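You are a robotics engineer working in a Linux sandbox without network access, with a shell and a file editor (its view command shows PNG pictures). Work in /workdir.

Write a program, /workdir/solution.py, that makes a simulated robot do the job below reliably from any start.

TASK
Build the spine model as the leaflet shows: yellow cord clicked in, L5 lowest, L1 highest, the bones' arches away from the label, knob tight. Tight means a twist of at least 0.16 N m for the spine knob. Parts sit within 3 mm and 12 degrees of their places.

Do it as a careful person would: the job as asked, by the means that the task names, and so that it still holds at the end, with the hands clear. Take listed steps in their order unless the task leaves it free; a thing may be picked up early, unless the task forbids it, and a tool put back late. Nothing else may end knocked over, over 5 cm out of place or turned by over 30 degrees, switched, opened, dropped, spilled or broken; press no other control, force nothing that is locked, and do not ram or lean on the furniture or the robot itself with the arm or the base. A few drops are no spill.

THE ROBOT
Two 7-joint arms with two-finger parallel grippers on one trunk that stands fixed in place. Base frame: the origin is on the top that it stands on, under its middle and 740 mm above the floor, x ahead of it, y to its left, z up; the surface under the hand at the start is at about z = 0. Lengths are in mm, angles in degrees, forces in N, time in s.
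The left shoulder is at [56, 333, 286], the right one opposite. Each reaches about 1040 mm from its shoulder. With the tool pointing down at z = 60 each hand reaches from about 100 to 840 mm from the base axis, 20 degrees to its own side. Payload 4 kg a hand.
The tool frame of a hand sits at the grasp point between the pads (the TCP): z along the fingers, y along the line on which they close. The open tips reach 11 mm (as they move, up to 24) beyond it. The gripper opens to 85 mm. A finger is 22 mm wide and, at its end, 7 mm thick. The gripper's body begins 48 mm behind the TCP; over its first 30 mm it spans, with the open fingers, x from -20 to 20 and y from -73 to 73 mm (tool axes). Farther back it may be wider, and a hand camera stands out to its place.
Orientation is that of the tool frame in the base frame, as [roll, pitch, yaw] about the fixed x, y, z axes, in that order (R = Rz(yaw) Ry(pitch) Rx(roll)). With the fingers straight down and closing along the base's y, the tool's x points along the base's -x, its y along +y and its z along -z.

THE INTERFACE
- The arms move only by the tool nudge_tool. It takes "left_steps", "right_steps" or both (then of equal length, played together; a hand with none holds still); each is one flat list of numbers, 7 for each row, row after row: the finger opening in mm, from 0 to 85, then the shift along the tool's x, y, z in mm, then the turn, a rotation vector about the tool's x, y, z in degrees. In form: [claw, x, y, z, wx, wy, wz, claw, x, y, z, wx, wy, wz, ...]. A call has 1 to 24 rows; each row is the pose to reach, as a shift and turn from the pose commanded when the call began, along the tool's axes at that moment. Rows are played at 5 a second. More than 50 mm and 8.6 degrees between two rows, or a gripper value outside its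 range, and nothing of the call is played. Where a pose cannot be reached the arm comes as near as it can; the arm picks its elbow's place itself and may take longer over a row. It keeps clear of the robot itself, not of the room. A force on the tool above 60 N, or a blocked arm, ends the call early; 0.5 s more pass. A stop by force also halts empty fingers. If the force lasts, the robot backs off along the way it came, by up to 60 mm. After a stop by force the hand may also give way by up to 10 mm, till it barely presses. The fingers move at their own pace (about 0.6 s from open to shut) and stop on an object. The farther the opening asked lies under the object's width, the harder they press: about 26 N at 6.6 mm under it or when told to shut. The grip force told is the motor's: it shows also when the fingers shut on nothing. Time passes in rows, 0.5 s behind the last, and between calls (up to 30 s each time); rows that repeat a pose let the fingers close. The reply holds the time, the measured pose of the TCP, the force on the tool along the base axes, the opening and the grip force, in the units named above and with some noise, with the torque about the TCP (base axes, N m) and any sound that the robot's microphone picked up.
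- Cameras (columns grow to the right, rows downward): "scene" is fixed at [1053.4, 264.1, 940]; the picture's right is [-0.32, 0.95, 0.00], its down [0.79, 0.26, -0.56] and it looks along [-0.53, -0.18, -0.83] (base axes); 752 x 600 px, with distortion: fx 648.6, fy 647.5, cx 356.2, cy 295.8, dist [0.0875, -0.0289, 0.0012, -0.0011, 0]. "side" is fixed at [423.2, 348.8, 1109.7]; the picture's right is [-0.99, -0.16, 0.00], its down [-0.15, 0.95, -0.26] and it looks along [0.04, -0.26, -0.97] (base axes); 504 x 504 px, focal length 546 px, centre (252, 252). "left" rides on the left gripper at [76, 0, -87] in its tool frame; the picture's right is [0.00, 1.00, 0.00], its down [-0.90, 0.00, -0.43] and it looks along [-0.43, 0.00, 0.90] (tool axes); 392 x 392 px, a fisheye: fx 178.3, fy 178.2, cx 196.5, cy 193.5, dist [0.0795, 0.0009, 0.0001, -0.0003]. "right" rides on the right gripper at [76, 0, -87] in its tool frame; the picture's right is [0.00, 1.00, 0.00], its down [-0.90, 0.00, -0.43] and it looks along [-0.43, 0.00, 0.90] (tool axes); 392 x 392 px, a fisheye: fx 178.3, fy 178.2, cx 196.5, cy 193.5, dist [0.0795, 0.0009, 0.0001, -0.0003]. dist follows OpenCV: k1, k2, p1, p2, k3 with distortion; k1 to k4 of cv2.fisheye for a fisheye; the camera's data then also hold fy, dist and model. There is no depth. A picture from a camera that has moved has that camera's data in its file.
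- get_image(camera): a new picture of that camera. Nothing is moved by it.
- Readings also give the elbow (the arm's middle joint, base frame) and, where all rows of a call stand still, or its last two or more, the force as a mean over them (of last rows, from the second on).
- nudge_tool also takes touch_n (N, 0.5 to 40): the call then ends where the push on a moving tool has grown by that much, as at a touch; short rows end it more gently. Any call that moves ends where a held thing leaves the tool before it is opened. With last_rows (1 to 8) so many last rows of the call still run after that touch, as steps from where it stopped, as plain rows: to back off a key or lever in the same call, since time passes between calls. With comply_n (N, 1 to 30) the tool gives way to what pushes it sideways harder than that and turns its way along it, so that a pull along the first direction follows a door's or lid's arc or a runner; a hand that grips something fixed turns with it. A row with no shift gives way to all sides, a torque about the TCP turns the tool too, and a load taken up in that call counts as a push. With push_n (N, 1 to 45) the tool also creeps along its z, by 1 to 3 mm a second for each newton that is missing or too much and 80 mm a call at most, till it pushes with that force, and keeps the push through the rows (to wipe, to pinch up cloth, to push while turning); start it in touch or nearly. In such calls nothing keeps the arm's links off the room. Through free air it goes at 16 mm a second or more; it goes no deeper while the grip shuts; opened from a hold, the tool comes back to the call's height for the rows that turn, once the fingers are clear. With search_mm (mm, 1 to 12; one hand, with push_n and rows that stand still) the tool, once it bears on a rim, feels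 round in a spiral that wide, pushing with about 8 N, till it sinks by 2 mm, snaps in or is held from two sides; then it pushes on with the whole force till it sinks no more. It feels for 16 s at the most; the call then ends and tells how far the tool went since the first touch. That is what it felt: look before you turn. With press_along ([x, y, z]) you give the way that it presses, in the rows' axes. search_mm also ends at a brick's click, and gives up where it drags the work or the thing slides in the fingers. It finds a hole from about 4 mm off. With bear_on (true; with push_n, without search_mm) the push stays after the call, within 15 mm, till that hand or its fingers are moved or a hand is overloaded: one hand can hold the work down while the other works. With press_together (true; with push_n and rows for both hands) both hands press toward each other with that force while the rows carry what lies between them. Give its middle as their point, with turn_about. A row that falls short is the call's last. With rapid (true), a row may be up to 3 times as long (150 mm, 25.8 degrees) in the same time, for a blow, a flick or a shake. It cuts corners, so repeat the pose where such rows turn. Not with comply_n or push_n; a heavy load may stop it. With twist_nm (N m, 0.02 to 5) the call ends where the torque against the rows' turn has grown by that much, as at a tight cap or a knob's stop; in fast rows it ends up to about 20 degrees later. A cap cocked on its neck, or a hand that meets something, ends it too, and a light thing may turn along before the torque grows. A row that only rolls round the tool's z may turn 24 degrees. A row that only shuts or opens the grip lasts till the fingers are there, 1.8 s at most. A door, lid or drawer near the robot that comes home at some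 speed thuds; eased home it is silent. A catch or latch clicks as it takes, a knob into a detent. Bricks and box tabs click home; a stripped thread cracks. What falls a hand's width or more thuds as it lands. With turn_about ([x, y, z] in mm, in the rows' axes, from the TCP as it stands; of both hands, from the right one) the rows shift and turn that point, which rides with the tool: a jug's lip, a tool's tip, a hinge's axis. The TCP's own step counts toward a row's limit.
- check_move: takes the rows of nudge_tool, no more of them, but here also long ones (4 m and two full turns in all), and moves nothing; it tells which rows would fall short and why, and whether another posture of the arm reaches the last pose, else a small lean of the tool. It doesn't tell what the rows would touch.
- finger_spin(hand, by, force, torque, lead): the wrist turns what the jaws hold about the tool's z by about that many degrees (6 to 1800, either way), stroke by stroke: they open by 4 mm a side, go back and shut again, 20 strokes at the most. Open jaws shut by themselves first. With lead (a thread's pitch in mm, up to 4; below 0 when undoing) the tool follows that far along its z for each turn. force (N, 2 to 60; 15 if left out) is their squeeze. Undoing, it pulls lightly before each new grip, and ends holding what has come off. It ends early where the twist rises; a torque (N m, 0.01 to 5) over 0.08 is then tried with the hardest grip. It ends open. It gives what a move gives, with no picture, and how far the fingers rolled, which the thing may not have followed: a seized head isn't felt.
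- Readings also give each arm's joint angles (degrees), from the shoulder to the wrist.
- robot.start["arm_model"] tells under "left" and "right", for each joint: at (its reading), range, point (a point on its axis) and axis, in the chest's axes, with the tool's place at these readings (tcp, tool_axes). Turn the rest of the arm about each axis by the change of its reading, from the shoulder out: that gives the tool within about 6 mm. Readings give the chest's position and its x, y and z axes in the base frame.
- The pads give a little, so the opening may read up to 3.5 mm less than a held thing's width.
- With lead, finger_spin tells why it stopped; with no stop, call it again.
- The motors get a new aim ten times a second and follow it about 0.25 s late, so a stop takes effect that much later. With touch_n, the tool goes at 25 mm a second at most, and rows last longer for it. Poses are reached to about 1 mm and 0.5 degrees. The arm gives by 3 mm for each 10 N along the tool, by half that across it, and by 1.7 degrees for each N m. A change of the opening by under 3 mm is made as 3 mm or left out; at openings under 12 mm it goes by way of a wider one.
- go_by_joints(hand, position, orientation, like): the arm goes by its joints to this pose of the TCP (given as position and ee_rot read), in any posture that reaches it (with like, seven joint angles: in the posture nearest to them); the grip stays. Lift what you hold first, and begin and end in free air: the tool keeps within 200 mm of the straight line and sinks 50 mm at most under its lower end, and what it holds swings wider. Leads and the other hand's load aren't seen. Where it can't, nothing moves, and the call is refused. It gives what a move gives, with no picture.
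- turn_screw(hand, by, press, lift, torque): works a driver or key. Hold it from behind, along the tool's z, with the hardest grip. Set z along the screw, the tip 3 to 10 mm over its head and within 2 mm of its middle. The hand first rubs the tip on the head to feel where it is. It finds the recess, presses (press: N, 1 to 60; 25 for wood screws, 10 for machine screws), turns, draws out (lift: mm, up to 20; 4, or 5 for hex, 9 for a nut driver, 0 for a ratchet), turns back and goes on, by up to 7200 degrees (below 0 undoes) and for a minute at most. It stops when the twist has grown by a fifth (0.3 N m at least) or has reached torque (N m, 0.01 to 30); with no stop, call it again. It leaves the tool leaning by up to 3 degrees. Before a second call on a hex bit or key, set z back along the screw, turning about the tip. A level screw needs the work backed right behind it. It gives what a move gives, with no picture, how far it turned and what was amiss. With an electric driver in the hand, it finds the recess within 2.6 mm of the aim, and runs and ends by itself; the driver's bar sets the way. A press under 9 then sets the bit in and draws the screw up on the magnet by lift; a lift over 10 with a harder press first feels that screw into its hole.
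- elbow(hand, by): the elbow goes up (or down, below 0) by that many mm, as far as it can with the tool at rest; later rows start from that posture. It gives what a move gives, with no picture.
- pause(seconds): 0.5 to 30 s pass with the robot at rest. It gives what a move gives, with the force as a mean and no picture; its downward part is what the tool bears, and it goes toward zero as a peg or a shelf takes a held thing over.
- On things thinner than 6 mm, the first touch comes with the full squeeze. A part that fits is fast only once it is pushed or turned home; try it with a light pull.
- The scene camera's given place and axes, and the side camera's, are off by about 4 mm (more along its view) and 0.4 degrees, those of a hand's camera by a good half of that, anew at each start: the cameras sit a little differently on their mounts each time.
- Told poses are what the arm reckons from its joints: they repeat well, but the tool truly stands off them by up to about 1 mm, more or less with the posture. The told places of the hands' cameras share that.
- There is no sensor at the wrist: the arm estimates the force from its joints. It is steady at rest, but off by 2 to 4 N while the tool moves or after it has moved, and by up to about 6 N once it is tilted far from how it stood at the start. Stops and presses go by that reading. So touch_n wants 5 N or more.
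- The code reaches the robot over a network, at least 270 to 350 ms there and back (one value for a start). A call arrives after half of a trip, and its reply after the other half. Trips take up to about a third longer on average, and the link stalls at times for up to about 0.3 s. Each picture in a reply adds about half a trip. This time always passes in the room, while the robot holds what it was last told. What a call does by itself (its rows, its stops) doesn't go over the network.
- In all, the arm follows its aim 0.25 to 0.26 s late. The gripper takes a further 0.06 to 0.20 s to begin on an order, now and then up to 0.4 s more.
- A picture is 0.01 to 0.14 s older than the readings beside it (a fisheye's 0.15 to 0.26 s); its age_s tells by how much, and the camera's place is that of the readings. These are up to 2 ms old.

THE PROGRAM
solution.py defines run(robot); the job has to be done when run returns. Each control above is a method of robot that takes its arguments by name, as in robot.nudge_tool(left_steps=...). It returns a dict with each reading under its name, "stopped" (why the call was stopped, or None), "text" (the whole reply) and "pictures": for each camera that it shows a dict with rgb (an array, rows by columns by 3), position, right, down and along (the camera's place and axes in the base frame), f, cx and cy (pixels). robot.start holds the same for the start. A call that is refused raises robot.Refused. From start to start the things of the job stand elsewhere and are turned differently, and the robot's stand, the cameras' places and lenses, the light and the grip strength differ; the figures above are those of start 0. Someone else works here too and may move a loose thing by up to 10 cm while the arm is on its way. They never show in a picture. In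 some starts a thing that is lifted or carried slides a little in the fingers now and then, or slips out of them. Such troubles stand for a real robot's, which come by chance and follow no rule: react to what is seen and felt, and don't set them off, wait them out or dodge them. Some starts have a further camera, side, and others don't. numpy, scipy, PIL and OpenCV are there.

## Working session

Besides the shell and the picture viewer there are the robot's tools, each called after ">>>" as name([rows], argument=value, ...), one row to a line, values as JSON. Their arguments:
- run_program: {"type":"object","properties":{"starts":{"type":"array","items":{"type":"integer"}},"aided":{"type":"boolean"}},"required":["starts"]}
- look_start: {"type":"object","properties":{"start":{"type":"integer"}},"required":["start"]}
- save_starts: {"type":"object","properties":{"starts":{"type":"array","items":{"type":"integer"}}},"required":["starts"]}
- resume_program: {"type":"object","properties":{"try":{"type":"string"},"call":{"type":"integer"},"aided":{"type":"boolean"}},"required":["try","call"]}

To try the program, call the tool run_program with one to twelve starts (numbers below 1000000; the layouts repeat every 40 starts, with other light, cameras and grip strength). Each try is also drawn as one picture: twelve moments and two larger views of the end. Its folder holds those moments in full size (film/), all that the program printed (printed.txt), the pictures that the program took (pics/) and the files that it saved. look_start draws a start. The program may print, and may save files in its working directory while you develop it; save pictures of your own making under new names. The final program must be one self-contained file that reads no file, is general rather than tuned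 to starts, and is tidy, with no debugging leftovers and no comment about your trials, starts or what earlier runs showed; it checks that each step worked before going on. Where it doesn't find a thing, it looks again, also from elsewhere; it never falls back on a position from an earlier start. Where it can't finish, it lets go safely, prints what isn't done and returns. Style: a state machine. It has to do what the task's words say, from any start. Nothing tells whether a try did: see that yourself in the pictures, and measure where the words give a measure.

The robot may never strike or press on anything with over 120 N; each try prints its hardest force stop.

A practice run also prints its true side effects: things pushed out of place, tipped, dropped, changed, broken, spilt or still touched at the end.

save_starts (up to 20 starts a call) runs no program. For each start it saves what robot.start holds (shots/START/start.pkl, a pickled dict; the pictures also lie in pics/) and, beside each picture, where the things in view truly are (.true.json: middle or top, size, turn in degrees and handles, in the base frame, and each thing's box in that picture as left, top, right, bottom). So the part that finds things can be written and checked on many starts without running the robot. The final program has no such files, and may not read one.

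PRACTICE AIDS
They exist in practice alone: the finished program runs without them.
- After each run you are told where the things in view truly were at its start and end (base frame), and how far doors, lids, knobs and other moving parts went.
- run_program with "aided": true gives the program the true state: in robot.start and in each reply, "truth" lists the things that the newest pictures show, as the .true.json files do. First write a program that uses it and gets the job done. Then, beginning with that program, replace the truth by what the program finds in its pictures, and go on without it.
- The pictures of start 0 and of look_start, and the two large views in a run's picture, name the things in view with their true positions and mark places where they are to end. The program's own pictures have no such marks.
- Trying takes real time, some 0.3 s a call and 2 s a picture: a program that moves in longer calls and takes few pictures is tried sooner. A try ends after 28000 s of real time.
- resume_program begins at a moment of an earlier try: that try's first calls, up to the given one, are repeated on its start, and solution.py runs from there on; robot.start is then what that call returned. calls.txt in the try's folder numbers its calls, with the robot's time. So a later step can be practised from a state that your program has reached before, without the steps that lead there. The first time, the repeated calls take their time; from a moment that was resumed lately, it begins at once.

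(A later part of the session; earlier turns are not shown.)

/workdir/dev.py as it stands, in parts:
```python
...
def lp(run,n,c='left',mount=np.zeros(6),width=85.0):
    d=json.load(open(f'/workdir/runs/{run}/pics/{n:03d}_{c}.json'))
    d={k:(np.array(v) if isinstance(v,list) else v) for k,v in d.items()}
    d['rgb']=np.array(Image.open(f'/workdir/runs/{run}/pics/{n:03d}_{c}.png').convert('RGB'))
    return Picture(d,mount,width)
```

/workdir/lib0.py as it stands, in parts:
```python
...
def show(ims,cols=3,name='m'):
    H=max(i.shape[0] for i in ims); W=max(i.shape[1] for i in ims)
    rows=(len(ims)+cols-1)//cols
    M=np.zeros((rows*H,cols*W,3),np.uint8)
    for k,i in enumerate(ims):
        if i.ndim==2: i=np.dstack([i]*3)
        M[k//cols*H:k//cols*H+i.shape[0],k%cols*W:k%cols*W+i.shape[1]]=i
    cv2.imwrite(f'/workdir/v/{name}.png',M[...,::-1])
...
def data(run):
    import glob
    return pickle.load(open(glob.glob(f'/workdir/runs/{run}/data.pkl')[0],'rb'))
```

>>> run_program(starts=[17437,28718,39999,50480,66121,142802,237923,358004,462885,577166,698447,934568])

```text
start 17437: the program ran to its end; ended at 930 s after 369 calls; force stops 0; side effects: none; picture: runs/040_start17437/film.png
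truly, at the start (base frame, mm): spine stand middle [418.0, 103.0, 121.0], turned 90.0 degrees; sacrum middle [293.0, -128.0, 18.0], turned 8.0 degrees; spinal disc middle [215.0, 46.0, 5.0], turned -98.0 degrees; vertebra middle [729.0, 110.0, 15.0], turned 134.0 degrees; spinal disc middle [291.0, 86.0, 5.0], turned -84.0 degrees; vertebra middle [695.0, -70.0, 15.0], turned -177.0 degrees; spinal disc middle [164.0, 224.0, 5.0], turned -15.0 degrees; vertebra middle [589.0, 58.0, 15.0], turned -94.0 degrees; spinal disc middle [478.0, -79.0, 5.0], turned 101.0 degrees; vertebra middle [564.0, -71.0, 15.0], turned -12.0 degrees; spinal disc middle [387.0, -104.0, 5.0], turned -169.0 degrees; vertebra middle [809.0, -64.0, 15.0], turned -118.0 degrees; spinal disc middle [343.0, -25.0, 5.0], turned -172.0 degrees; yellow nerve cord middle [194.0, -105.0, 96.0], turned -87.0 degrees; spine knob middle [160.0, 56.0, 8.0], turned 88.0 degrees; cord block middle [194.0, -105.0, 16.0], turned -177.0 degrees
truly, at the end (base frame, mm): spine stand middle [419.0, 103.0, 121.0], turned 90.0 degrees; sacrum middle [407.0, 103.0, 38.0], turned 90.0 degrees; spinal disc middle [419.0, 104.0, 192.0], turned -87.0 degrees; vertebra middle [393.0, 104.0, 80.0], turned 89.0 degrees; spinal disc middle [419.0, 103.0, 61.0], turned 90.0 degrees; vertebra middle [393.0, 104.0, 113.0], turned 89.0 degrees; spinal disc middle [419.0, 104.0, 225.0], turned -89.0 degrees; vertebra middle [393.0, 104.0, 146.0], turned 89.0 degrees; spinal disc middle [419.0, 103.0, 126.0], turned 89.0 degrees; vertebra middle [393.0, 103.0, 179.0], turned 90.0 degrees; spinal disc middle [419.0, 104.0, 159.0], turned -91.0 degrees; vertebra middle [393.0, 104.0, 212.0], turned 90.0 degrees; spinal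 disc middle [419.0, 103.0, 93.0], turned -91.0 degrees; yellow nerve cord middle [390.0, 103.0, 134.0], turned -87.0 degrees; spine knob middle [419.0, 103.0, 238.0], turned -172.0 degrees; muscle stimulator middle [245.0, -790.0, 37.0], turned 0.0 degrees
The spine model is built.

start 28718: the program ran to its end; ended at 1122 s after 438 calls; force stops 0; side effects: none; picture: runs/040_start28718/film.png
truly, at the start (base frame, mm): spine stand middle [462.0, 22.0, 121.0], turned -173.0 degrees; sacrum middle [379.0, 227.0, 18.0], turned 72.0 degrees; spinal disc middle [470.0, -135.0, 5.0], turned 88.0 degrees; vertebra middle [641.0, 76.0, 15.0], turned -138.0 degrees; spinal disc middle [626.0, 226.0, 5.0], turned -40.0 degrees; vertebra middle [769.0, -105.0, 15.0], turned -163.0 degrees; spinal disc middle [420.0, -207.0, 5.0], turned -16.0 degrees; vertebra middle [499.0, 197.0, 15.0], turned -59.0 degrees; spinal disc middle [111.0, -79.0, 5.0], turned 24.0 degrees; vertebra middle [651.0, -52.0, 15.0], turned 170.0 degrees; spinal disc middle [339.0, -100.0, 5.0], turned -139.0 degrees; vertebra middle [921.0, 5.0, 15.0], turned -165.0 degrees; spinal disc middle [286.0, -19.0, 5.0], turned 18.0 degrees; yellow nerve cord middle [188.0, 11.0, 96.0], turned -118.0 degrees; spine knob middle [311.0, 74.0, 8.0], turned -134.0 degrees; cord block middle [188.0, 11.0, 16.0], turned 152.0 degrees
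truly, at the end (base frame, mm): spine stand middle [462.0, 22.0, 121.0], turned -174.0 degrees; sacrum middle [463.0, 12.0, 38.0], turned -173.0 degrees; spinal disc middle [462.0, 23.0, 61.0], turned -173.0 degrees; vertebra middle [464.0, -2.0, 80.0], turned -174.0 degrees; spinal disc middle [462.0, 22.0, 192.0], turned 9.0 degrees; vertebra middle [464.0, -2.0, 113.0], turned -174.0 degrees; spinal disc middle [462.0, 23.0, 159.0], turned 6.0 degrees; vertebra middle [465.0, -3.0, 146.0], turned -173.0 degrees; spinal disc middle [462.0, 23.0, 225.0], turned 6.0 degrees; vertebra middle [465.0, -3.0, 179.0], turned -174.0 degrees; spinal disc middle [461.0, 23.0, 93.0], turned 6.0 degrees; vertebra middle [465.0, -3.0, 212.0], turned -173.0 degrees; spinal disc middle [462.0, 22.0, 126.0], turned -174.0 degrees; yellow nerve cord middle [465.0, -5.0, 134.0], turned -20.0 degrees; spine knob middle [462.0, 22.0, 238.0], turned 9.0 degrees; muscle stimulator middle [295.0, -790.0, 37.0], turned 0.0 degrees
Setback in pick: the L3 has slipped from the fingers.
Setback in carry: the disc has slipped from the fingers.
The spine model is built.

start 39999: the program ran to its end; ended at 724 s after 265 calls; force stops 0; side effects: none; picture: runs/040_start39999/film.png
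truly, at the start (base frame, mm): spine stand middle [418.0, 26.0, 121.0], turned -177.0 degrees; sacrum middle [298.0, 69.0, 18.0], turned -72.0 degrees; spinal disc middle [204.0, -6.0, 5.0], turned 146.0 degrees; vertebra middle [715.0, 154.0, 15.0], turned -3.0 degrees; spinal disc middle [502.0, 172.0, 5.0], turned 25.0 degrees; vertebra middle [802.0, -98.0, 15.0], turned -58.0 degrees; spinal disc middle [40.0, 190.0, 5.0], turned 148.0 degrees; vertebra middle [612.0, -24.0, 15.0], turned 19.0 degrees; spinal disc middle [399.0, -190.0, 5.0], turned 14.0 degrees; vertebra middle [498.0, -134.0, 15.0], turned 90.0 degrees; spinal disc middle [208.0, -215.0, 5.0], turned 85.0 degrees; vertebra middle [833.0, 53.0, 15.0], turned -99.0 degrees; spinal disc middle [415.0, 211.0, 5.0], turned -12.0 degrees; yellow nerve cord middle [217.0, -125.0, 96.0], turned -77.0 degrees; spine knob middle [302.0, 218.0, 8.0], turned 119.0 degrees; cord block middle [217.0, -125.0, 16.0], turned -167.0 degrees
truly, at the end (base frame, mm): spine stand middle [418.0, 26.0, 121.0], turned -177.0 degrees; sacrum middle [306.0, 5.0, 18.0], turned -167.0 degrees; spinal disc middle [204.0, -6.0, 5.0], turned 146.0 degrees; vertebra middle [715.0, 154.0, 15.0], turned -3.0 degrees; spinal disc middle [502.0, 172.0, 5.0], turned 25.0 degrees; vertebra middle [802.0, -98.0, 15.0], turned -58.0 degrees; spinal disc middle [40.0, 190.0, 5.0], turned 148.0 degrees; vertebra middle [612.0, -24.0, 15.0], turned 19.0 degrees; spinal disc middle [399.0, -190.0, 5.0], turned 14.0 degrees; vertebra middle [498.0, -134.0, 15.0], turned 90.0 degrees; spinal disc middle [208.0, -215.0, 5.0], turned 85.0 degrees; vertebra middle [833.0, 53.0, 15.0], turned -99.0 degrees; spinal disc middle [415.0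, 211.0, 5.0], turned -12.0 degrees; yellow nerve cord middle [217.0, -125.0, 96.0], turned -77.0 degrees; spine knob middle [302.0, 218.0, 8.0], turned 119.0 degrees; muscle stimulator middle [245.0, -790.0, 37.0], turned 0.0 degrees
Setback in carry: the sacrum has slipped from the fingers.
Setback in approach: the sacrum is not where it was.
Setback in approach: the sacrum is not where it was.
Setback in choose: the sacrum is out of reach.
Setback in choose: the sacrum is out of reach.
Setback in choose: the sacrum is out of reach.
Setback in choose: the sacrum is out of reach.
Setback in choose: the sacrum is out of reach.
Setback in choose: the sacrum is out of reach.
Not done: sacrum, cord, disc, L5, disc, L4, disc, L3, disc, L2, disc, L1, disc, knob.

start 50480: the program ran to its end; ended at 1211 s after 503 calls; force stops 0; side effects: none; picture: runs/040_start50480/film.png
truly, at the start (base frame, mm): spine stand middle [375.0, 121.0, 121.0], turned -82.0 degrees; sacrum middle [240.0, 53.0, 18.0], turned -172.0 degrees; spinal disc middle [69.0, 83.0, 5.0], turned -74.0 degrees; vertebra middle [744.0, 7.0, 15.0], turned -169.0 degrees; spinal disc middle [98.0, -134.0, 5.0], turned -164.0 degrees; vertebra middle [582.0, -87.0, 15.0], turned 155.0 degrees; spinal disc middle [153.0, 187.0, 5.0], turned 62.0 degrees; vertebra middle [584.0, 65.0, 15.0], turned 180.0 degrees; spinal disc middle [445.0, -80.0, 5.0], turned 148.0 degrees; vertebra middle [633.0, 202.0, 15.0], turned -12.0 degrees; spinal disc middle [347.0, -183.0, 5.0], turned -108.0 degrees; vertebra middle [871.0, -19.0, 15.0], turned -45.0 degrees; spinal disc middle [341.0, 9.0, 5.0], turned -4.0 degrees; yellow nerve cord middle [209.0, -122.0, 96.0], turned -87.0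 degrees; spine knob middle [277.0, -28.0, 8.0], turned 160.0 degrees; cord block middle [209.0, -122.0, 16.0], turned -177.0 degrees
truly, at the end (base frame, mm): spine stand middle [374.0, 121.0, 121.0], turned -82.0 degrees; sacrum middle [385.0, 122.0, 38.0], turned -81.0 degrees; spinal disc middle [374.0, 121.0, 225.0], turned 99.0 degrees; vertebra middle [399.0, 125.0, 80.0], turned -81.0 degrees; spinal disc middle [375.0, 121.0, 192.0], turned 98.0 degrees; vertebra middle [400.0, 122.0, 113.0], turned -88.0 degrees; spinal disc middle [375.0, 121.0, 159.0], turned -83.0 degrees; vertebra middle [399.0, 126.0, 146.0], turned -79.0 degrees; spinal disc middle [375.0, 121.0, 93.0], turned -82.0 degrees; vertebra middle [399.0, 125.0, 179.0], turned -82.0 degrees; spinal disc middle [375.0, 121.0, 126.0], turned -85.0 degrees; vertebra middle [400.0, 125.0, 212.0], turned -82.0 degrees; spinal disc middle [375.0, 121.0, 61.0], turned -85.0 degrees; yellow nerve cord middle [402.0, 125.0, 134.0], turned 102.0 degrees; spine knob middle [374.0, 121.0, 238.0], turned -53.0 degrees; muscle stimulator middle [245.0, -790.0, 37.0], turned 0.0 degrees
Setback in approach: the disc is not where it was.
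Setback in pick: the L5 has slipped from the fingers.
Setback in pick: the disc has slipped from the fingers.
Setback in carry: the disc has slipped from the fingers.
The spine model is built.

start 66121: the program ran to its end; ended at 1055 s after 419 calls; force stops 0; side effects: none; picture: runs/040_start66121/film.png
truly, at the start (base frame, mm): spine stand middle [445.0, 24.0, 121.0], turned -83.0 degrees; sacrum middle [322.0, -177.0, 18.0], turned -12.0 degrees; spinal disc middle [179.0, -136.0, 5.0], turned 109.0 degrees; vertebra middle [704.0, 75.0, 15.0], turned 48.0 degrees; spinal disc middle [172.0, 80.0, 5.0], turned 55.0 degrees; vertebra middle [695.0, -65.0, 15.0], turned -6.0 degrees; spinal disc middle [161.0, 318.0, 5.0], turned -6.0 degrees; vertebra middle [598.0, 200.0, 15.0], turned -5.0 degrees; spinal disc middle [327.0, -82.0, 5.0], turned 53.0 degrees; vertebra middle [585.0, -81.0, 15.0], turned 178.0 degrees; spinal disc middle [460.0, -102.0, 5.0], turned -18.0 degrees; vertebra middle [837.0, -45.0, 15.0], turned -64.0 degrees; spinal disc middle [412.0, 159.0, 5.0], turned 73.0 degrees; yellow nerve cord middle [137.0, -36.0, 96.0], turned -110.0 degrees; spine knob middle [321.0, 117.0, 8.0], turned -40.0 degrees; leaflet middle [647.0, -286.0, 133.0], turned 176.0 degrees
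truly, at the end (base frame, mm): spine stand middle [445.0, 25.0, 121.0], turned -83.0 degrees; sacrum middle [456.0, 26.0, 38.0], turned -82.0 degrees; spinal disc middle [445.0, 24.0, 159.0], turned -81.0 degrees; vertebra middle [470.0, 28.0, 80.0], turned -82.0 degrees; spinal disc middle [445.0, 24.0, 192.0], turned -83.0 degrees; vertebra middle [470.0, 28.0, 113.0], turned -81.0 degrees; spinal disc middle [445.0, 24.0, 225.0], turned -82.0 degrees; vertebra middle [470.0, 28.0, 146.0], turned -81.0 degrees; spinal disc middle [445.0, 25.0, 126.0], turned -81.0 degrees; vertebra middle [471.0, 27.0, 179.0], turned -84.0 degrees; spinal disc middle [445.0, 24.0, 61.0], turned 98.0 degrees; vertebra middle [471.0, 28.0, 212.0], turned -82.0 degrees; spinal disc middle [445.0, 24.0, 93.0], turned -84.0 degrees; yellow nerve cord middle [473.0, 28.0, 134.0], turned 58.0 degrees; spine knob middle [445.0, 25.0, 238.0], turned 102.0 degrees; muscle stimulator middle [245.0, -790.0, 37.0], turned 0.0 degrees
Setback in approach: the disc is not where it was.
The spine model is built.

start 142802: the program ran to its end; ended at 962 s after 398 calls; force stops 0; side effects: none; picture: runs/040_start142802/film.png
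truly, at the start (base frame, mm): spine stand middle [536.0, 45.0, 121.0], turned 100.0 degrees; sacrum middle [353.0, -167.0, 18.0], turned -31.0 degrees; spinal disc middle [389.0, 82.0, 5.0], turned -29.0 degrees; vertebra middle [773.0, 187.0, 15.0], turned 75.0 degrees; spinal disc middle [302.0, 85.0, 5.0], turned -65.0 degrees; vertebra middle [809.0, 35.0, 15.0], turned 155.0 degrees; spinal disc middle [213.0, 267.0, 5.0], turned -60.0 degrees; vertebra middle [633.0, 252.0, 15.0], turned 102.0 degrees; spinal disc middle [351.0, -10.0, 5.0], turned -110.0 degrees; vertebra middle [533.0, -108.0, 15.0], turned -67.0 degrees; spinal disc middle [510.0, 223.0, 5.0], turned -140.0 degrees; vertebra middle [994.0, 70.0, 15.0], turned 167.0 degrees; spinal disc middle [215.0, -71.0, 5.0], turned -127.0 degrees; yellow nerve cord middle [180.0, 37.0, 96.0], turned -106.0 degrees; spine knob middle [281.0, -43.0, 8.0], turned 166.0 degrees; leaflet middle [737.0, -286.0, 133.0], turned 178.0 degrees
truly, at the end (base frame, mm): spine stand middle [536.0, 45.0, 121.0], turned 100.0 degrees; sacrum middle [525.0, 42.0, 38.0], turned 101.0 degrees; spinal disc middle [536.0, 44.0, 61.0], turned -77.0 degrees; vertebra middle [512.0, 38.0, 80.0], turned 103.0 degrees; spinal disc middle [536.0, 44.0, 159.0], turned -79.0 degrees; vertebra middle [511.0, 39.0, 113.0], turned 102.0 degrees; spinal disc middle [536.0, 44.0, 225.0], turned -80.0 degrees; vertebra middle [511.0, 40.0, 146.0], turned 100.0 degrees; spinal disc middle [536.0, 44.0, 126.0], turned -79.0 degrees; vertebra middle [510.0, 40.0, 179.0], turned 100.0 degrees; spinal disc middle [536.0, 44.0, 93.0], turned -77.0 degrees; vertebra middle [510.0, 40.0, 212.0], turned 100.0 degrees; spinal disc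 middle [536.0, 44.0, 192.0], turned -80.0 degrees; yellow nerve cord middle [509.0, 39.0, 134.0], turned -96.0 degrees; spine knob middle [536.0, 45.0, 238.0], turned 2.0 degrees; muscle stimulator middle [295.0, -790.0, 37.0], turned 0.0 degrees
The spine model is built.

start 237923: the program ran to its end; ended at 1031 s after 427 calls; force stops 0; side effects: none; picture: runs/040_start237923/film.png
truly, at the start (base frame, mm): spine stand middle [340.0, -75.0, 121.0], turned 99.0 degrees; sacrum middle [300.0, 208.0, 18.0], turned 8.0 degrees; spinal disc middle [135.0, -241.0, 5.0], turned 52.0 degrees; vertebra middle [714.0, 184.0, 15.0], turned -51.0 degrees; spinal disc middle [152.0, 212.0, 5.0], turned -92.0 degrees; vertebra middle [549.0, 17.0, 15.0], turned -23.0 degrees; spinal disc middle [425.0, 183.0, 5.0], turned 113.0 degrees; vertebra middle [532.0, 193.0, 15.0], turned -132.0 degrees; spinal disc middle [76.0, 120.0, 5.0], turned -139.0 degrees; vertebra middle [494.0, -113.0, 15.0], turned 94.0 degrees; spinal disc middle [51.0, -222.0, 5.0], turned -137.0 degrees; vertebra middle [802.0, 42.0, 15.0], turned -16.0 degrees; spinal disc middle [371.0, 91.0, 5.0], turned -9.0 degrees; yellow nerve cord middle [155.0, 28.0, 96.0], turned -69.0 degrees; spine knob middle [235.0, 20.0, 8.0], turned 88.0 degrees; leaflet middle [632.0, -277.0, 133.0], turned -179.0 degrees
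truly, at the end (base frame, mm): spine stand middle [340.0, -75.0, 121.0], turned 97.0 degrees; sacrum middle [329.0, -76.0, 38.0], turned 97.0 degrees; spinal disc middle [340.0, -75.0, 225.0], turned 97.0 degrees; vertebra middle [316.0, -78.0, 80.0], turned 98.0 degrees; spinal disc middle [340.0, -75.0, 159.0], turned -81.0 degrees; vertebra middle [315.0, -80.0, 113.0], turned 102.0 degrees; spinal disc middle [340.0, -75.0, 93.0], turned 100.0 degrees; vertebra middle [315.0, -77.0, 146.0], turned 95.0 degrees; spinal disc middle [340.0, -75.0, 126.0], turned 94.0 degrees; vertebra middle [314.0, -78.0, 179.0], turned 97.0 degrees; spinal disc middle [340.0, -75.0, 192.0], turned 97.0 degrees; vertebra middle [314.0, -78.0, 212.0], turned 97.0 degrees; spinal disc middle [340.0, -75.0, 61.0], turned 98.0 degrees; yellow nerve cord middle [312.0, -79.0, 134.0], turned -58.0 degrees; spine knob middle [340.0, -75.0, 238.0], turned -148.0 degrees; muscle stimulator middle [195.0, -790.0, 37.0], turned 0.0 degrees
Setback in pick: the L1 has slipped from the fingers.
The spine model is built.

start 358004: the program ran to its end; ended at 1026 s after 395 calls; force stops 0; side effects: none; picture: runs/040_start358004/film.png
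truly, at the start (base frame, mm): spine stand middle [559.0, 190.0, 121.0], turned -82.0 degrees; sacrum middle [248.0, 192.0, 18.0], turned -104.0 degrees; spinal disc middle [285.0, -68.0, 5.0], turned 169.0 degrees; vertebra middle [703.0, 142.0, 15.0], turned -109.0 degrees; spinal disc middle [92.0, -5.0, 5.0], turned -59.0 degrees; vertebra middle [702.0, -52.0, 15.0], turned 174.0 degrees; spinal disc middle [175.0, -66.0, 5.0], turned -176.0 degrees; vertebra middle [442.0, -122.0, 15.0], turned 10.0 degrees; spinal disc middle [410.0, 78.0, 5.0], turned -38.0 degrees; vertebra middle [572.0, -59.0, 15.0], turned -112.0 degrees; spinal disc middle [487.0, 47.0, 5.0], turned 85.0 degrees; vertebra middle [856.0, 44.0, 15.0], turned -5.0 degrees; spinal disc middle [396.0, -9.0, 5.0], turned -70.0 degrees; yellow nerve cord middle [298.0, 43.0, 96.0], turned -107.0 degrees; spine knob middle [353.0, -126.0, 8.0], turned 58.0 degrees; cord block middle [298.0, 43.0, 16.0], turned 163.0 degrees
truly, at the end (base frame, mm): spine stand middle [559.0, 190.0, 121.0], turned -82.0 degrees; sacrum middle [570.0, 192.0, 38.0], turned -81.0 degrees; spinal disc middle [559.0, 190.0, 159.0], turned 99.0 degrees; vertebra middle [584.0, 194.0, 80.0], turned -81.0 degrees; spinal disc middle [559.0, 190.0, 225.0], turned 98.0 degrees; vertebra middle [583.0, 195.0, 113.0], turned -79.0 degrees; spinal disc middle [559.0, 190.0, 192.0], turned 99.0 degrees; vertebra middle [584.0, 196.0, 146.0], turned -76.0 degrees; spinal disc middle [559.0, 190.0, 93.0], turned 101.0 degrees; vertebra middle [584.0, 194.0, 179.0], turned -81.0 degrees; spinal disc middle [559.0, 190.0, 61.0], turned -81.0 degrees; vertebra middle [584.0, 193.0, 212.0], turned -82.0 degrees; spinal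 disc middle [559.0, 190.0, 126.0], turned 101.0 degrees; yellow nerve cord middle [587.0, 194.0, 134.0], turned 82.0 degrees; spine knob middle [559.0, 190.0, 238.0], turned -131.0 degrees; muscle stimulator middle [245.0, -790.0, 37.0], turned 0.0 degrees
Setback in carry: the L1 has slipped from the fingers.
The spine model is built.

start 462885: the program ran to its end; ended at 1165 s after 452 calls; force stops 0; side effects: none; picture: runs/040_start462885/film.png
truly, at the start (base frame, mm): spine stand middle [438.0, 188.0, 121.0], turned -106.0 degrees; sacrum middle [402.0, -90.0, 18.0], turned -10.0 degrees; spinal disc middle [626.0, 158.0, 5.0], turned 103.0 degrees; vertebra middle [642.0, 273.0, 15.0], turned 2.0 degrees; spinal disc middle [294.0, 201.0, 5.0], turned 23.0 degrees; vertebra middle [745.0, -58.0, 15.0], turned 164.0 degrees; spinal disc middle [292.0, 84.0, 5.0], turned -9.0 degrees; vertebra middle [598.0, 36.0, 15.0], turned 175.0 degrees; spinal disc middle [348.0, -221.0, 5.0], turned 3.0 degrees; vertebra middle [545.0, -109.0, 15.0], turned 93.0 degrees; spinal disc middle [236.0, -178.0, 5.0], turned -65.0 degrees; vertebra middle [883.0, -71.0, 15.0], turned 39.0 degrees; spinal disc middle [193.0, 143.0, 5.0], turned 84.0 degrees; yellow nerve cord middle [283.0, -20.0, 96.0], turned -95.0 degrees; spine knob middle [421.0, 1.0, 8.0], turned 177.0 degrees; cord block middle [283.0, -20.0, 16.0], turned 175.0 degrees
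truly, at the end (base frame, mm): spine stand middle [438.0, 188.0, 121.0], turned -106.0 degrees; sacrum middle [448.0, 185.0, 38.0], turned -105.0 degrees; spinal disc middle [438.0, 188.0, 126.0], turned -111.0 degrees; vertebra middle [462.0, 182.0, 80.0], turned -105.0 degrees; spinal disc middle [438.0, 188.0, 61.0], turned -102.0 degrees; vertebra middle [463.0, 183.0, 113.0], turned -102.0 degrees; spinal disc middle [438.0, 188.0, 93.0], turned 76.0 degrees; vertebra middle [462.0, 181.0, 146.0], turned -107.0 degrees; spinal disc middle [438.0, 188.0, 225.0], turned -106.0 degrees; vertebra middle [462.0, 181.0, 179.0], turned -105.0 degrees; spinal disc middle [438.0, 188.0, 192.0], turned 75.0 degrees; vertebra middle [462.0, 180.0, 212.0], turned -107.0 degrees; spinal disc middle [438.0, 187.0, 159.0], turned -106.0 degrees; yellow nerve cord middle [465.0, 180.0, 134.0], turned 70.0 degrees; spine knob middle [438.0, 188.0, 238.0], turned 44.0 degrees; muscle stimulator middle [245.0, -790.0, 37.0], turned 0.0 degrees
Setback in approach: the disc is not where it was.
Setback in carry: the disc did not get where it was sent.
The spine model is built.

start 577166: the program ran to its end; ended at 1246 s after 509 calls; force stops 0; side effects: none; picture: runs/040_start577166/film.png
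truly, at the start (base frame, mm): spine stand middle [429.0, -26.0, 121.0], turned 178.0 degrees; sacrum middle [395.0, 153.0, 18.0], turned 83.0 degrees; spinal disc middle [253.0, 109.0, 5.0], turned 16.0 degrees; vertebra middle [720.0, 84.0, 15.0], turned 10.0 degrees; spinal disc middle [320.0, -157.0, 5.0], turned -121.0 degrees; vertebra middle [722.0, -73.0, 15.0], turned -148.0 degrees; spinal disc middle [124.0, 100.0, 5.0], turned 67.0 degrees; vertebra middle [584.0, 61.0, 15.0], turned -167.0 degrees; spinal disc middle [265.0, 202.0, 5.0], turned 147.0 degrees; vertebra middle [595.0, -55.0, 15.0], turned -170.0 degrees; spinal disc middle [521.0, 168.0, 5.0], turned -119.0 degrees; vertebra middle [877.0, -85.0, 15.0], turned -58.0 degrees; spinal disc middle [222.0, 0.0, 5.0], turned -47.0 degrees; yellow nerve cord middle [181.0, -105.0, 96.0], turned -60.0 degrees; spine knob middle [299.0, 40.0, 8.0], turned 127.0 degrees; leaflet middle [620.0, -288.0, 133.0], turned 178.0 degrees
truly, at the end (base frame, mm): spine stand middle [429.0, -26.0, 121.0], turned 178.0 degrees; sacrum middle [429.0, -37.0, 38.0], turned 178.0 degrees; spinal disc middle [430.0, -26.0, 159.0], turned 177.0 degrees; vertebra middle [429.0, -51.0, 80.0], turned -180.0 degrees; spinal disc middle [429.0, -26.0, 61.0], turned 2.0 degrees; vertebra middle [428.0, -51.0, 113.0], turned 177.0 degrees; spinal disc middle [429.0, -26.0, 225.0], turned 180.0 degrees; vertebra middle [428.0, -51.0, 146.0], turned 177.0 degrees; spinal disc middle [429.0, -26.0, 192.0], turned -180.0 degrees; vertebra middle [428.0, -51.0, 179.0], turned 178.0 degrees; spinal disc middle [430.0, -26.0, 126.0], turned -3.0 degrees; vertebra middle [429.0, -51.0, 212.0], turned 179.0 degrees; spinal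 disc middle [430.0, -25.0, 93.0], turned -3.0 degrees; yellow nerve cord middle [428.0, -54.0, 134.0], turned 29.0 degrees; spine knob middle [429.0, -26.0, 238.0], turned -83.0 degrees; muscle stimulator middle [245.0, -790.0, 37.0], turned 0.0 degrees
The disc seems to have been moved.
Setback in carry: the disc has slipped from the fingers.
Setback in carry: the disc has slipped from the fingers.
Setback in approach: the L4 is not where it was.
Setback in carry: the disc has slipped from the fingers.
The spine model is built.

start 698447: the program ran to its end; ended at 1058 s after 426 calls; force stops 0; side effects: none; picture: runs/040_start698447/film.png
truly, at the start (base frame, mm): spine stand middle [488.0, 38.0, 121.0], turned -171.0 degrees; sacrum middle [130.0, 76.0, 18.0], turned 134.0 degrees; spinal disc middle [621.0, -80.0, 5.0], turned 113.0 degrees; vertebra middle [486.0, 202.0, 15.0], turned 92.0 degrees; spinal disc middle [331.0, 3.0, 5.0], turned 133.0 degrees; vertebra middle [755.0, -34.0, 15.0], turned 84.0 degrees; spinal disc middle [290.0, -244.0, 5.0], turned -21.0 degrees; vertebra middle [723.0, 85.0, 15.0], turned 107.0 degrees; spinal disc middle [305.0, -92.0, 5.0], turned -152.0 degrees; vertebra middle [505.0, -115.0, 15.0], turned -161.0 degrees; spinal disc middle [280.0, 221.0, 5.0], turned 117.0 degrees; vertebra middle [849.0, 97.0, 15.0], turned -172.0 degrees; spinal disc middle [291.0, 85.0, 5.0], turned -5.0 degrees; yellow nerve cord middle [226.0, -61.0, 96.0], turned -89.0 degrees; spine knob middle [152.0, -105.0, 8.0], turned -73.0 degrees; leaflet middle [686.0, -284.0, 133.0], turned 180.0 degrees
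truly, at the end (base frame, mm): spine stand middle [488.0, 38.0, 121.0], turned -171.0 degrees; sacrum middle [490.0, 27.0, 38.0], turned -169.0 degrees; spinal disc middle [487.0, 38.0, 93.0], turned -171.0 degrees; vertebra middle [491.0, 13.0, 80.0], turned -171.0 degrees; spinal disc middle [488.0, 38.0, 61.0], turned -165.0 degrees; vertebra middle [492.0, 13.0, 113.0], turned -172.0 degrees; spinal disc middle [488.0, 38.0, 225.0], turned -168.0 degrees; vertebra middle [492.0, 13.0, 146.0], turned -172.0 degrees; spinal disc middle [488.0, 38.0, 159.0], turned 12.0 degrees; vertebra middle [492.0, 13.0, 179.0], turned -171.0 degrees; spinal disc middle [488.0, 38.0, 192.0], turned -170.0 degrees; vertebra middle [492.0, 13.0, 212.0], turned -170.0 degrees; spinal disc middle [488.0, 38.0, 126.0], turned 8.0 degrees; yellow nerve cord middle [493.0, 11.0, 134.0], turned 12.0 degrees; spine knob middle [488.0, 38.0, 238.0], turned 73.0 degrees; muscle stimulator middle [295.0, -790.0, 37.0], turned 0.0 degrees
Setback in pick: the grip on the disc is 0.0 mm wide.
The spine model is built.

start 934568: the program ran to its end; ended at 999 s after 395 calls; force stops 0; side effects: none; picture: runs/040_start934568/film.png
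truly, at the start (base frame, mm): spine stand middle [422.0, 29.0, 121.0], turned -179.0 degrees; sacrum middle [274.0, -139.0, 18.0], turned -67.0 degrees; spinal disc middle [265.0, 1.0, 5.0], turned -129.0 degrees; vertebra middle [631.0, 42.0, 15.0], turned -106.0 degrees; spinal disc middle [219.0, 256.0, 5.0], turned 166.0 degrees; vertebra middle [745.0, 236.0, 15.0], turned 163.0 degrees; spinal disc middle [300.0, 184.0, 5.0], turned 163.0 degrees; vertebra middle [788.0, 39.0, 15.0], turned 176.0 degrees; spinal disc middle [426.0, 204.0, 5.0], turned -122.0 degrees; vertebra middle [564.0, -94.0, 15.0], turned 7.0 degrees; spinal disc middle [254.0, 114.0, 5.0], turned -77.0 degrees; vertebra middle [598.0, 187.0, 15.0], turned -85.0 degrees; spinal disc middle [82.0, 138.0, 5.0], turned 155.0 degrees; yellow nerve cord middle [172.0, -43.0, 96.0], turned -120.0 degrees; spine knob middle [165.0, -139.0, 8.0], turned 177.0 degrees; leaflet middle [640.0, -285.0, 133.0], turned -174.0 degrees
truly, at the end (base frame, mm): spine stand middle [422.0, 29.0, 121.0], turned -179.0 degrees; sacrum middle [423.0, 18.0, 38.0], turned -179.0 degrees; spinal disc middle [423.0, 29.0, 61.0], turned 1.0 degrees; vertebra middle [423.0, 4.0, 80.0], turned -179.0 degrees; spinal disc middle [423.0, 29.0, 192.0], turned -176.0 degrees; vertebra middle [422.0, 4.0, 113.0], turned 179.0 degrees; spinal disc middle [423.0, 29.0, 159.0], turned 178.0 degrees; vertebra middle [425.0, 4.0, 146.0], turned -174.0 degrees; spinal disc middle [423.0, 29.0, 93.0], turned 0.0 degrees; vertebra middle [423.0, 4.0, 179.0], turned -179.0 degrees; spinal disc middle [422.0, 29.0, 126.0], turned -3.0 degrees; vertebra middle [423.0, 3.0, 212.0], turned -179.0 degrees; spinal disc middle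 [423.0, 29.0, 225.0], turned -178.0 degrees; yellow nerve cord middle [423.0, 1.0, 134.0], turned -29.0 degrees; spine knob middle [422.0, 29.0, 238.0], turned -80.0 degrees; muscle stimulator middle [245.0, -790.0, 37.0], turned 0.0 degrees
Setback in pick: the L5 has slipped from the fingers.
The spine model is built.
```

```bash
cd /workdir; ls runs/040_start39999 runs/040_start39999/pics | head -80; sed -n 1,400p runs/040_start39999/calls.txt | cut -c1-150 | awk 'NR>40 && NR<150'; tail -25 dev.py
```

```text
runs/040_start39999:
calls.txt
film
film.png
pics
printed.txt
solution.py

runs/040_start39999/pics:
000_left.json
000_left.png
000_right.json
000_right.png
000_scene.json
000_scene.png
000_side.json
000_side.png
008_left.json
008_left.png
010_left.json
010_left.png
013_left.json
013_left.png
016_left.json
016_left.png
018_left.json
018_left.png
026_left.json
026_left.png
028_left.json
028_left.png
031_left.json
031_left.png
033_left.json
033_left.png
036_left.json
036_left.png
041_left.json
041_left.png
045_left.json
045_left.png
049_left.json
049_left.png
054_left.json
054_left.png
057_left.json
057_left.png
067_left.json
067_left.png
071_left.json
071_left.png
074_left.json
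074_left.png
077_left.json
077_left.png
079_left.json
079_left.png
081_left.json
081_left.png
084_left.json
084_left.png
086_left.json
086_left.png
091_left.json
091_left.png
093_left.json
093_left.png
098_left.json
098_left.png
101_left.json
101_left.png
105_left.json
105_left.png
107_left.json
107_left.png
109_left.json
109_left.png
111_left.json
111_left.png
114_left.json
41 99.3 s nudge_tool
42 99.7 s get_image
43 102.3 s nudge_tool
44 102.7 s get_image
45 106.3 s nudge_tool
46 108.4 s nudge_tool
47 110.3 s nudge_tool
48 114.7 s nudge_tool
49 116.6 s nudge_tool
50 117.0 s check_move
51 118.5 s nudge_tool
52 119.0 s get_image
53 119.7 s check_move
54 123.8 s nudge_tool
55 124.2 s get_image
56 124.8 s check_move
57 129.0 s nudge_tool
58 129.4 s get_image
59 132.3 s nudge_tool
60 132.7 s get_image
61 135.6 s nudge_tool
62 136.1 s get_image
63 139.1 s nudge_tool
64 139.5 s get_image
65 141.6 s nudge_tool
66 142.0 s get_image
67 145.4 s nudge_tool
68 145.8 s get_image
69 167.1 s check_move
70 167.7 s check_move
71 170.7 s nudge_tool
72 171.2 s get_image
73 173.8 s nudge_tool
74 174.2 s get_image
75 177.0 s nudge_tool
76 177.4 s check_move
77 179.2 s nudge_tool
78 179.7 s get_image
79 180.4 s check_move
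80 184.5 s nudge_tool
81 184.8 s get_image
82 185.4 s check_move
83 189.5 s nudge_tool
84 189.9 s get_image
85 192.4 s nudge_tool
86 192.8 s get_image
87 195.9 s nudge_tool
88 196.3 s get_image
89 199.2 s nudge_tool
90 199.7 s get_image
91 201.8 s nudge_tool
92 202.2 s get_image
93 205.6 s nudge_tool
94 206.0 s get_image
95 228.0 s check_move
96 228.5 s check_move
97 231.4 s nudge_tool
98 231.8 s get_image
99 234.5 s nudge_tool
100 234.9 s get_image
101 237.7 s nudge_tool
102 238.1 s check_move
103 240.3 s nudge_tool
104 240.7 s get_image
105 241.4 s check_move
106 245.5 s nudge_tool
107 245.8 s get_image
108 246.5 s check_move
109 250.5 s nudge_tool
110 250.9 s get_image
111 253.4 s nudge_tool
112 253.8 s get_image
113 256.9 s nudge_tool
114 257.3 s get_image
115 260.4 s nudge_tool
116 260.8 s get_image
117 263.1 s nudge_tool
118 263.4 s get_image
119 266.7 s nudge_tool
120 267.1 s get_image
121 270.6 s nudge_tool
122 272.8 s elbow
123 273.2 s get_image
124 276.1 s nudge_tool
125 276.5 s get_image
126 282.5 s nudge_tool
127 285.4 s nudge_tool
128 285.8 s get_image
129 311.8 s check_move
130 317.5 s nudge_tool
131 320.8 s nudge_tool
132 321.2 s get_image
133 321.9 s check_move
134 325.9 s nudge_tool
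135 326.3 s get_image
136 326.9 s check_move
137 331.0 s nudge_tool
138 331.4 s get_image
139 334.0 s nudge_tool
140 334.4 s get_image
141 337.4 s nudge_tool
142 337.8 s get_image
143 340.7 s nudge_tool
144 341.1 s get_image
145 343.2 s nudge_tool
146 343.6 s get_image
147 347.0 s nudge_tool
148 347.4 s get_image
149 350.9 s nudge_tool
def pics(run):
    L=pickle.load(open(glob.glob(f'/workdir/runs/{run}/pics.pkl')[0],'rb'))
    for d in L:
        d['pic']['rgb']=cv2.imdecode(d['pic']['rgb'],1)
        for k in('stand','hold','place'): d[k]=d[k] and Place(d[k][0],R=d[k][1])
        d['shape']=SH.get(d['shape'])
    return L
def pic(d,mount=None): return Picture(d['pic'],d['mount'] if mount is None else mount,d['width'])
def draw(P,fits=(),pts=(),k=3,crop=None):
    im=cv2.resize(np.ascontiguousarray(P.data['rgb']),None,fx=k,fy=k,interpolation=cv2.INTER_CUBIC)
    q=lambda uv:tuple(int(round(v)) for v in (np.array(uv)+0.5)*k-0.5)
    for f in fits:
        for uv,e,w in zip(P.project(f.place(f.local)),f.edge,f.weight):
            cv2.circle(im,q(uv),1,(255,0,0) if w>0.3 else (0,0,255),-1)
    for p in pts:
        for uv in P.project(np.atleast_2d(p)): cv2.circle(im,q(uv),1,(0,255,0),-1)
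    if crop: im=im[crop[1]*k:crop[3]*k,crop[0]*k:crop[2]*k]
    return im
import json
from PIL import Image
def lp(run,n,c='left',mount=np.zeros(6),width=85.0):
    d=json.load(open(f'/workdir/runs/{run}/pics/{n:03d}_{c}.json'))
    d={k:(np.array(v) if isinstance(v,list) else v) for k,v in d.items()}
    d['rgb']=np.array(Image.open(f'/workdir/runs/{run}/pics/{n:03d}_{c}.png').convert('RGB'))
    return Picture(d,mount,width)
```

View /workdir/runs/040_start39999/film.png

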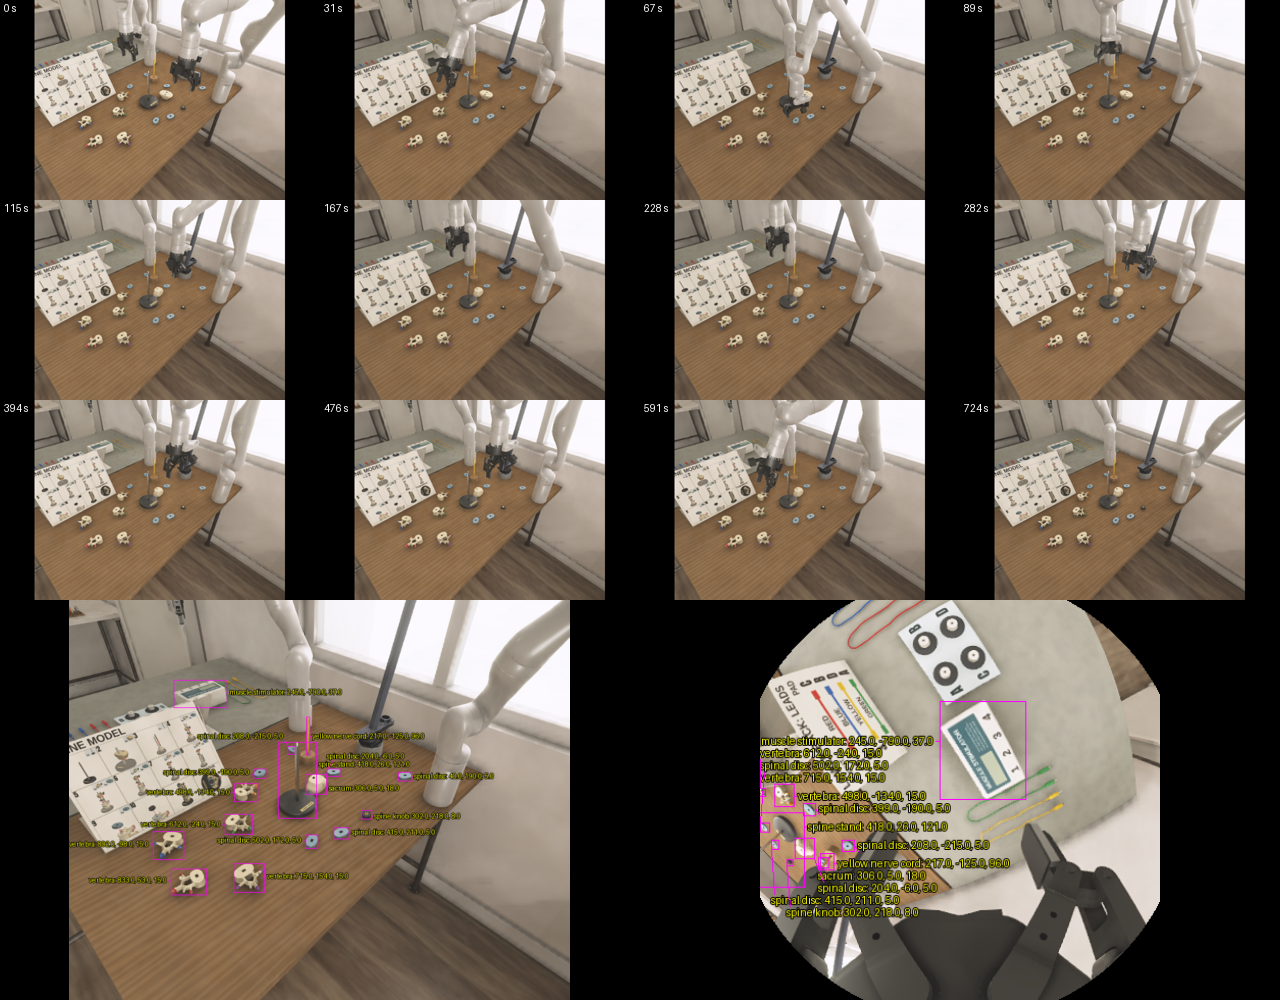

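```bash
cd /workdir; ls runs/040_start39999/pics/*.png | xargs -n1 basename | head -50 | tr '\n' ' '; cat > /tmp/b.py <<'E'
from dev import *
import os
run='040_start39999'
ns=sorted(int(f[:3]) for f in os.listdir(f'runs/{run}/pics') if f.endswith('left.png'))
print(ns[:40])
ims=[]
for n in ns[1:]:
    P=lp(run,n)
    if P.position[2]<260 and n<130: ims.append(cv2.resize(P.data['rgb'],None,fx=1.5,fy=1.5,interpolation=cv2.INTER_CUBIC)); print(n,P.position)
show(ims[-4:],2)
E
python - < /tmp/b.py
```

```text
000_left.png 000_right.png 000_scene.png 000_side.png 008_left.png 010_left.png 013_left.png 016_left.png 018_left.png 026_left.png 028_left.png 031_left.png 033_left.png 036_left.png 041_left.png 045_left.png 049_left.png 054_left.png 057_left.png 067_left.png 071_left.png 074_left.png 077_left.png 079_left.png 081_left.png 084_left.png 086_left.png 091_left.png 093_left.png 098_left.png 101_left.png 105_left.png 107_left.png 109_left.png 111_left.png 114_left.png 116_left.png 121_left.png 123_left.png 128_left.png 131_left.png 134_left.png 137_left.png 139_left.png 141_left.png 143_left.png 145_left.png 149_left.png 151_left.png 155_left.png [0, 8, 10, 13, 16, 18, 26, 28, 31, 33, 36, 41, 45, 49, 54, 57, 67, 71, 74, 77, 79, 81, 84, 86, 91, 93, 98, 101, 105, 107, 109, 111, 114, 116, 121, 123, 128, 131, 134, 137]
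28 [427.2 157.9 152.6]
31 [550.7 113.7 152.8]
33 [527.5 242.6 152.6]
57 [320.7  -3.9 166.1]
93 [231.4 -15.4 165.7]
123 [231.8 -25.5 165.7]xargs: basename: terminated by signal 13
```

View /workdir/v/m.png

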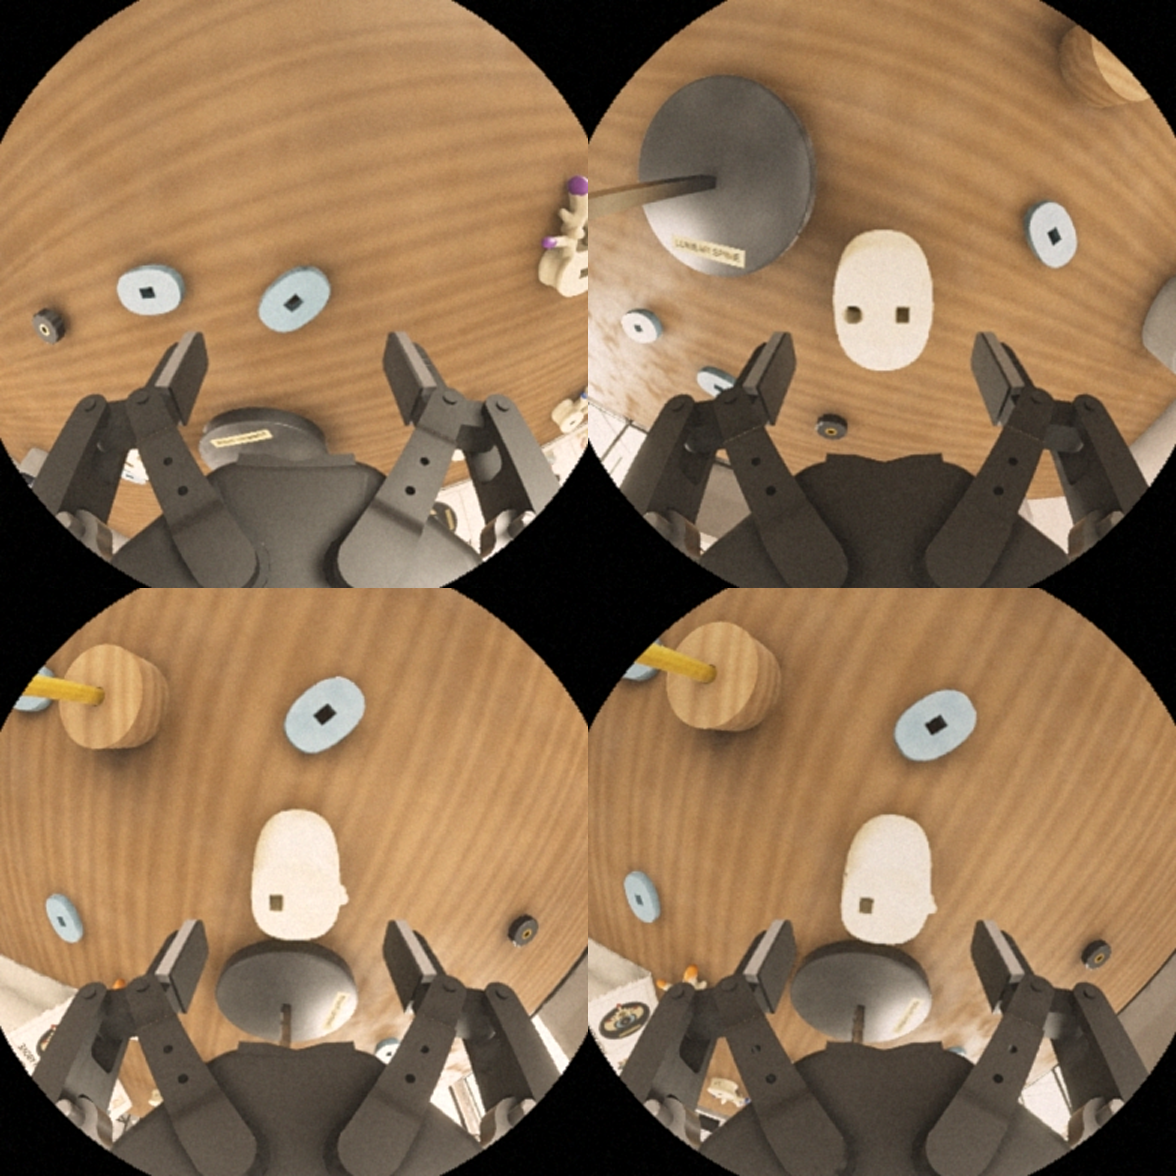

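```bash
cd /workdir; grep -h -H "SLIP" runs/02[0-9]*/log.txt runs/03*/log.txt | sed 's/runs\///; s/\/log.txt//' | awk '{print}' > /tmp/slips.txt; wc -l /tmp/slips.txt; python - <<'E'
import re,collections
rows=[]
for l in open('/tmp/slips.txt'):
    m=re.search(r'^(\S+?):(\d+) p\d+ SLIP (\S+) \[(\S+) (\S+) (\S+)\] (\S+)',l)
    if m: rows.append((m[1],int(m[2]),m[3],float(m[4]),float(m[5]),float(m[6]),float(m[7])))
seen=set();u=[]
for r in rows:
    k=(r[0].split('_')[1],r[2],round(r[3]/15),round(r[5]/15))
    if k not in seen: seen.add(k);u.append(r)
print(len(u),'distinct; starts',len({r[0].split('_')[1] for r in u}))
print(collections.Counter((('V' if r[2][0]=='L' else r[2]),'high' if r[5]>80 else 'low') for r in u))
for r in u:
    if r[5]>80: print(r)
E
ls -d runs/02[0-9]* runs/03* | sed 's/.*_start//' | sort -u | wc -l
```

```text
76 /tmp/slips.txt
75 distinct; starts 42
Counter({('V', 'low'): 39, ('disc', 'low'): 19, ('V', 'high'): 9, ('disc', 'high'): 6, ('sacrum', 'low'): 2})
('023_start48', 673, 'disc', 302.7, 67.4, 103.8, 0.0)
('029_start88', 794, 'L1', 588.6, -61.2, 134.1, 0.0)
('029_start94', 524, 'L2', 564.9, -14.0, 230.0, 0.0)
('031_start103', 382, 'disc', 443.9, -44.9, 255.4, 0.0)
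('031_start95', 401, 'disc', 436.5, 23.2, 250.0, 0.0)
('031_start99', 522, 'L3', 586.4, -3.1, 102.9, 0.0)
('032_start109', 816, 'disc', 508.1, 28.9, 256.3, 10.5)
('032_start110', 204, 'disc', 467.8, 31.4, 255.5, 14.5)
('032_start114', 921, 'disc', 444.8, 33.0, 250.6, 29.9)
('036_start470330', 422, 'L3', 513.7, 187.2, 132.8, 0.0)
('038_start15014', 511, 'L2', 566.7, -10.3, 94.2, 9.9)
('038_start333340', 374, 'L3', 441.5, 112.5, 102.8, 2.3)
('038_start401501', 226, 'L5', 603.7, 112.5, 143.2, 0.0)
('038_start778904', 538, 'L2', 540.4, -114.2, 180.6, 0.0)
('038_start97217', 397, 'L4', 538.0, -15.2, 83.0, 0.0)
128
```

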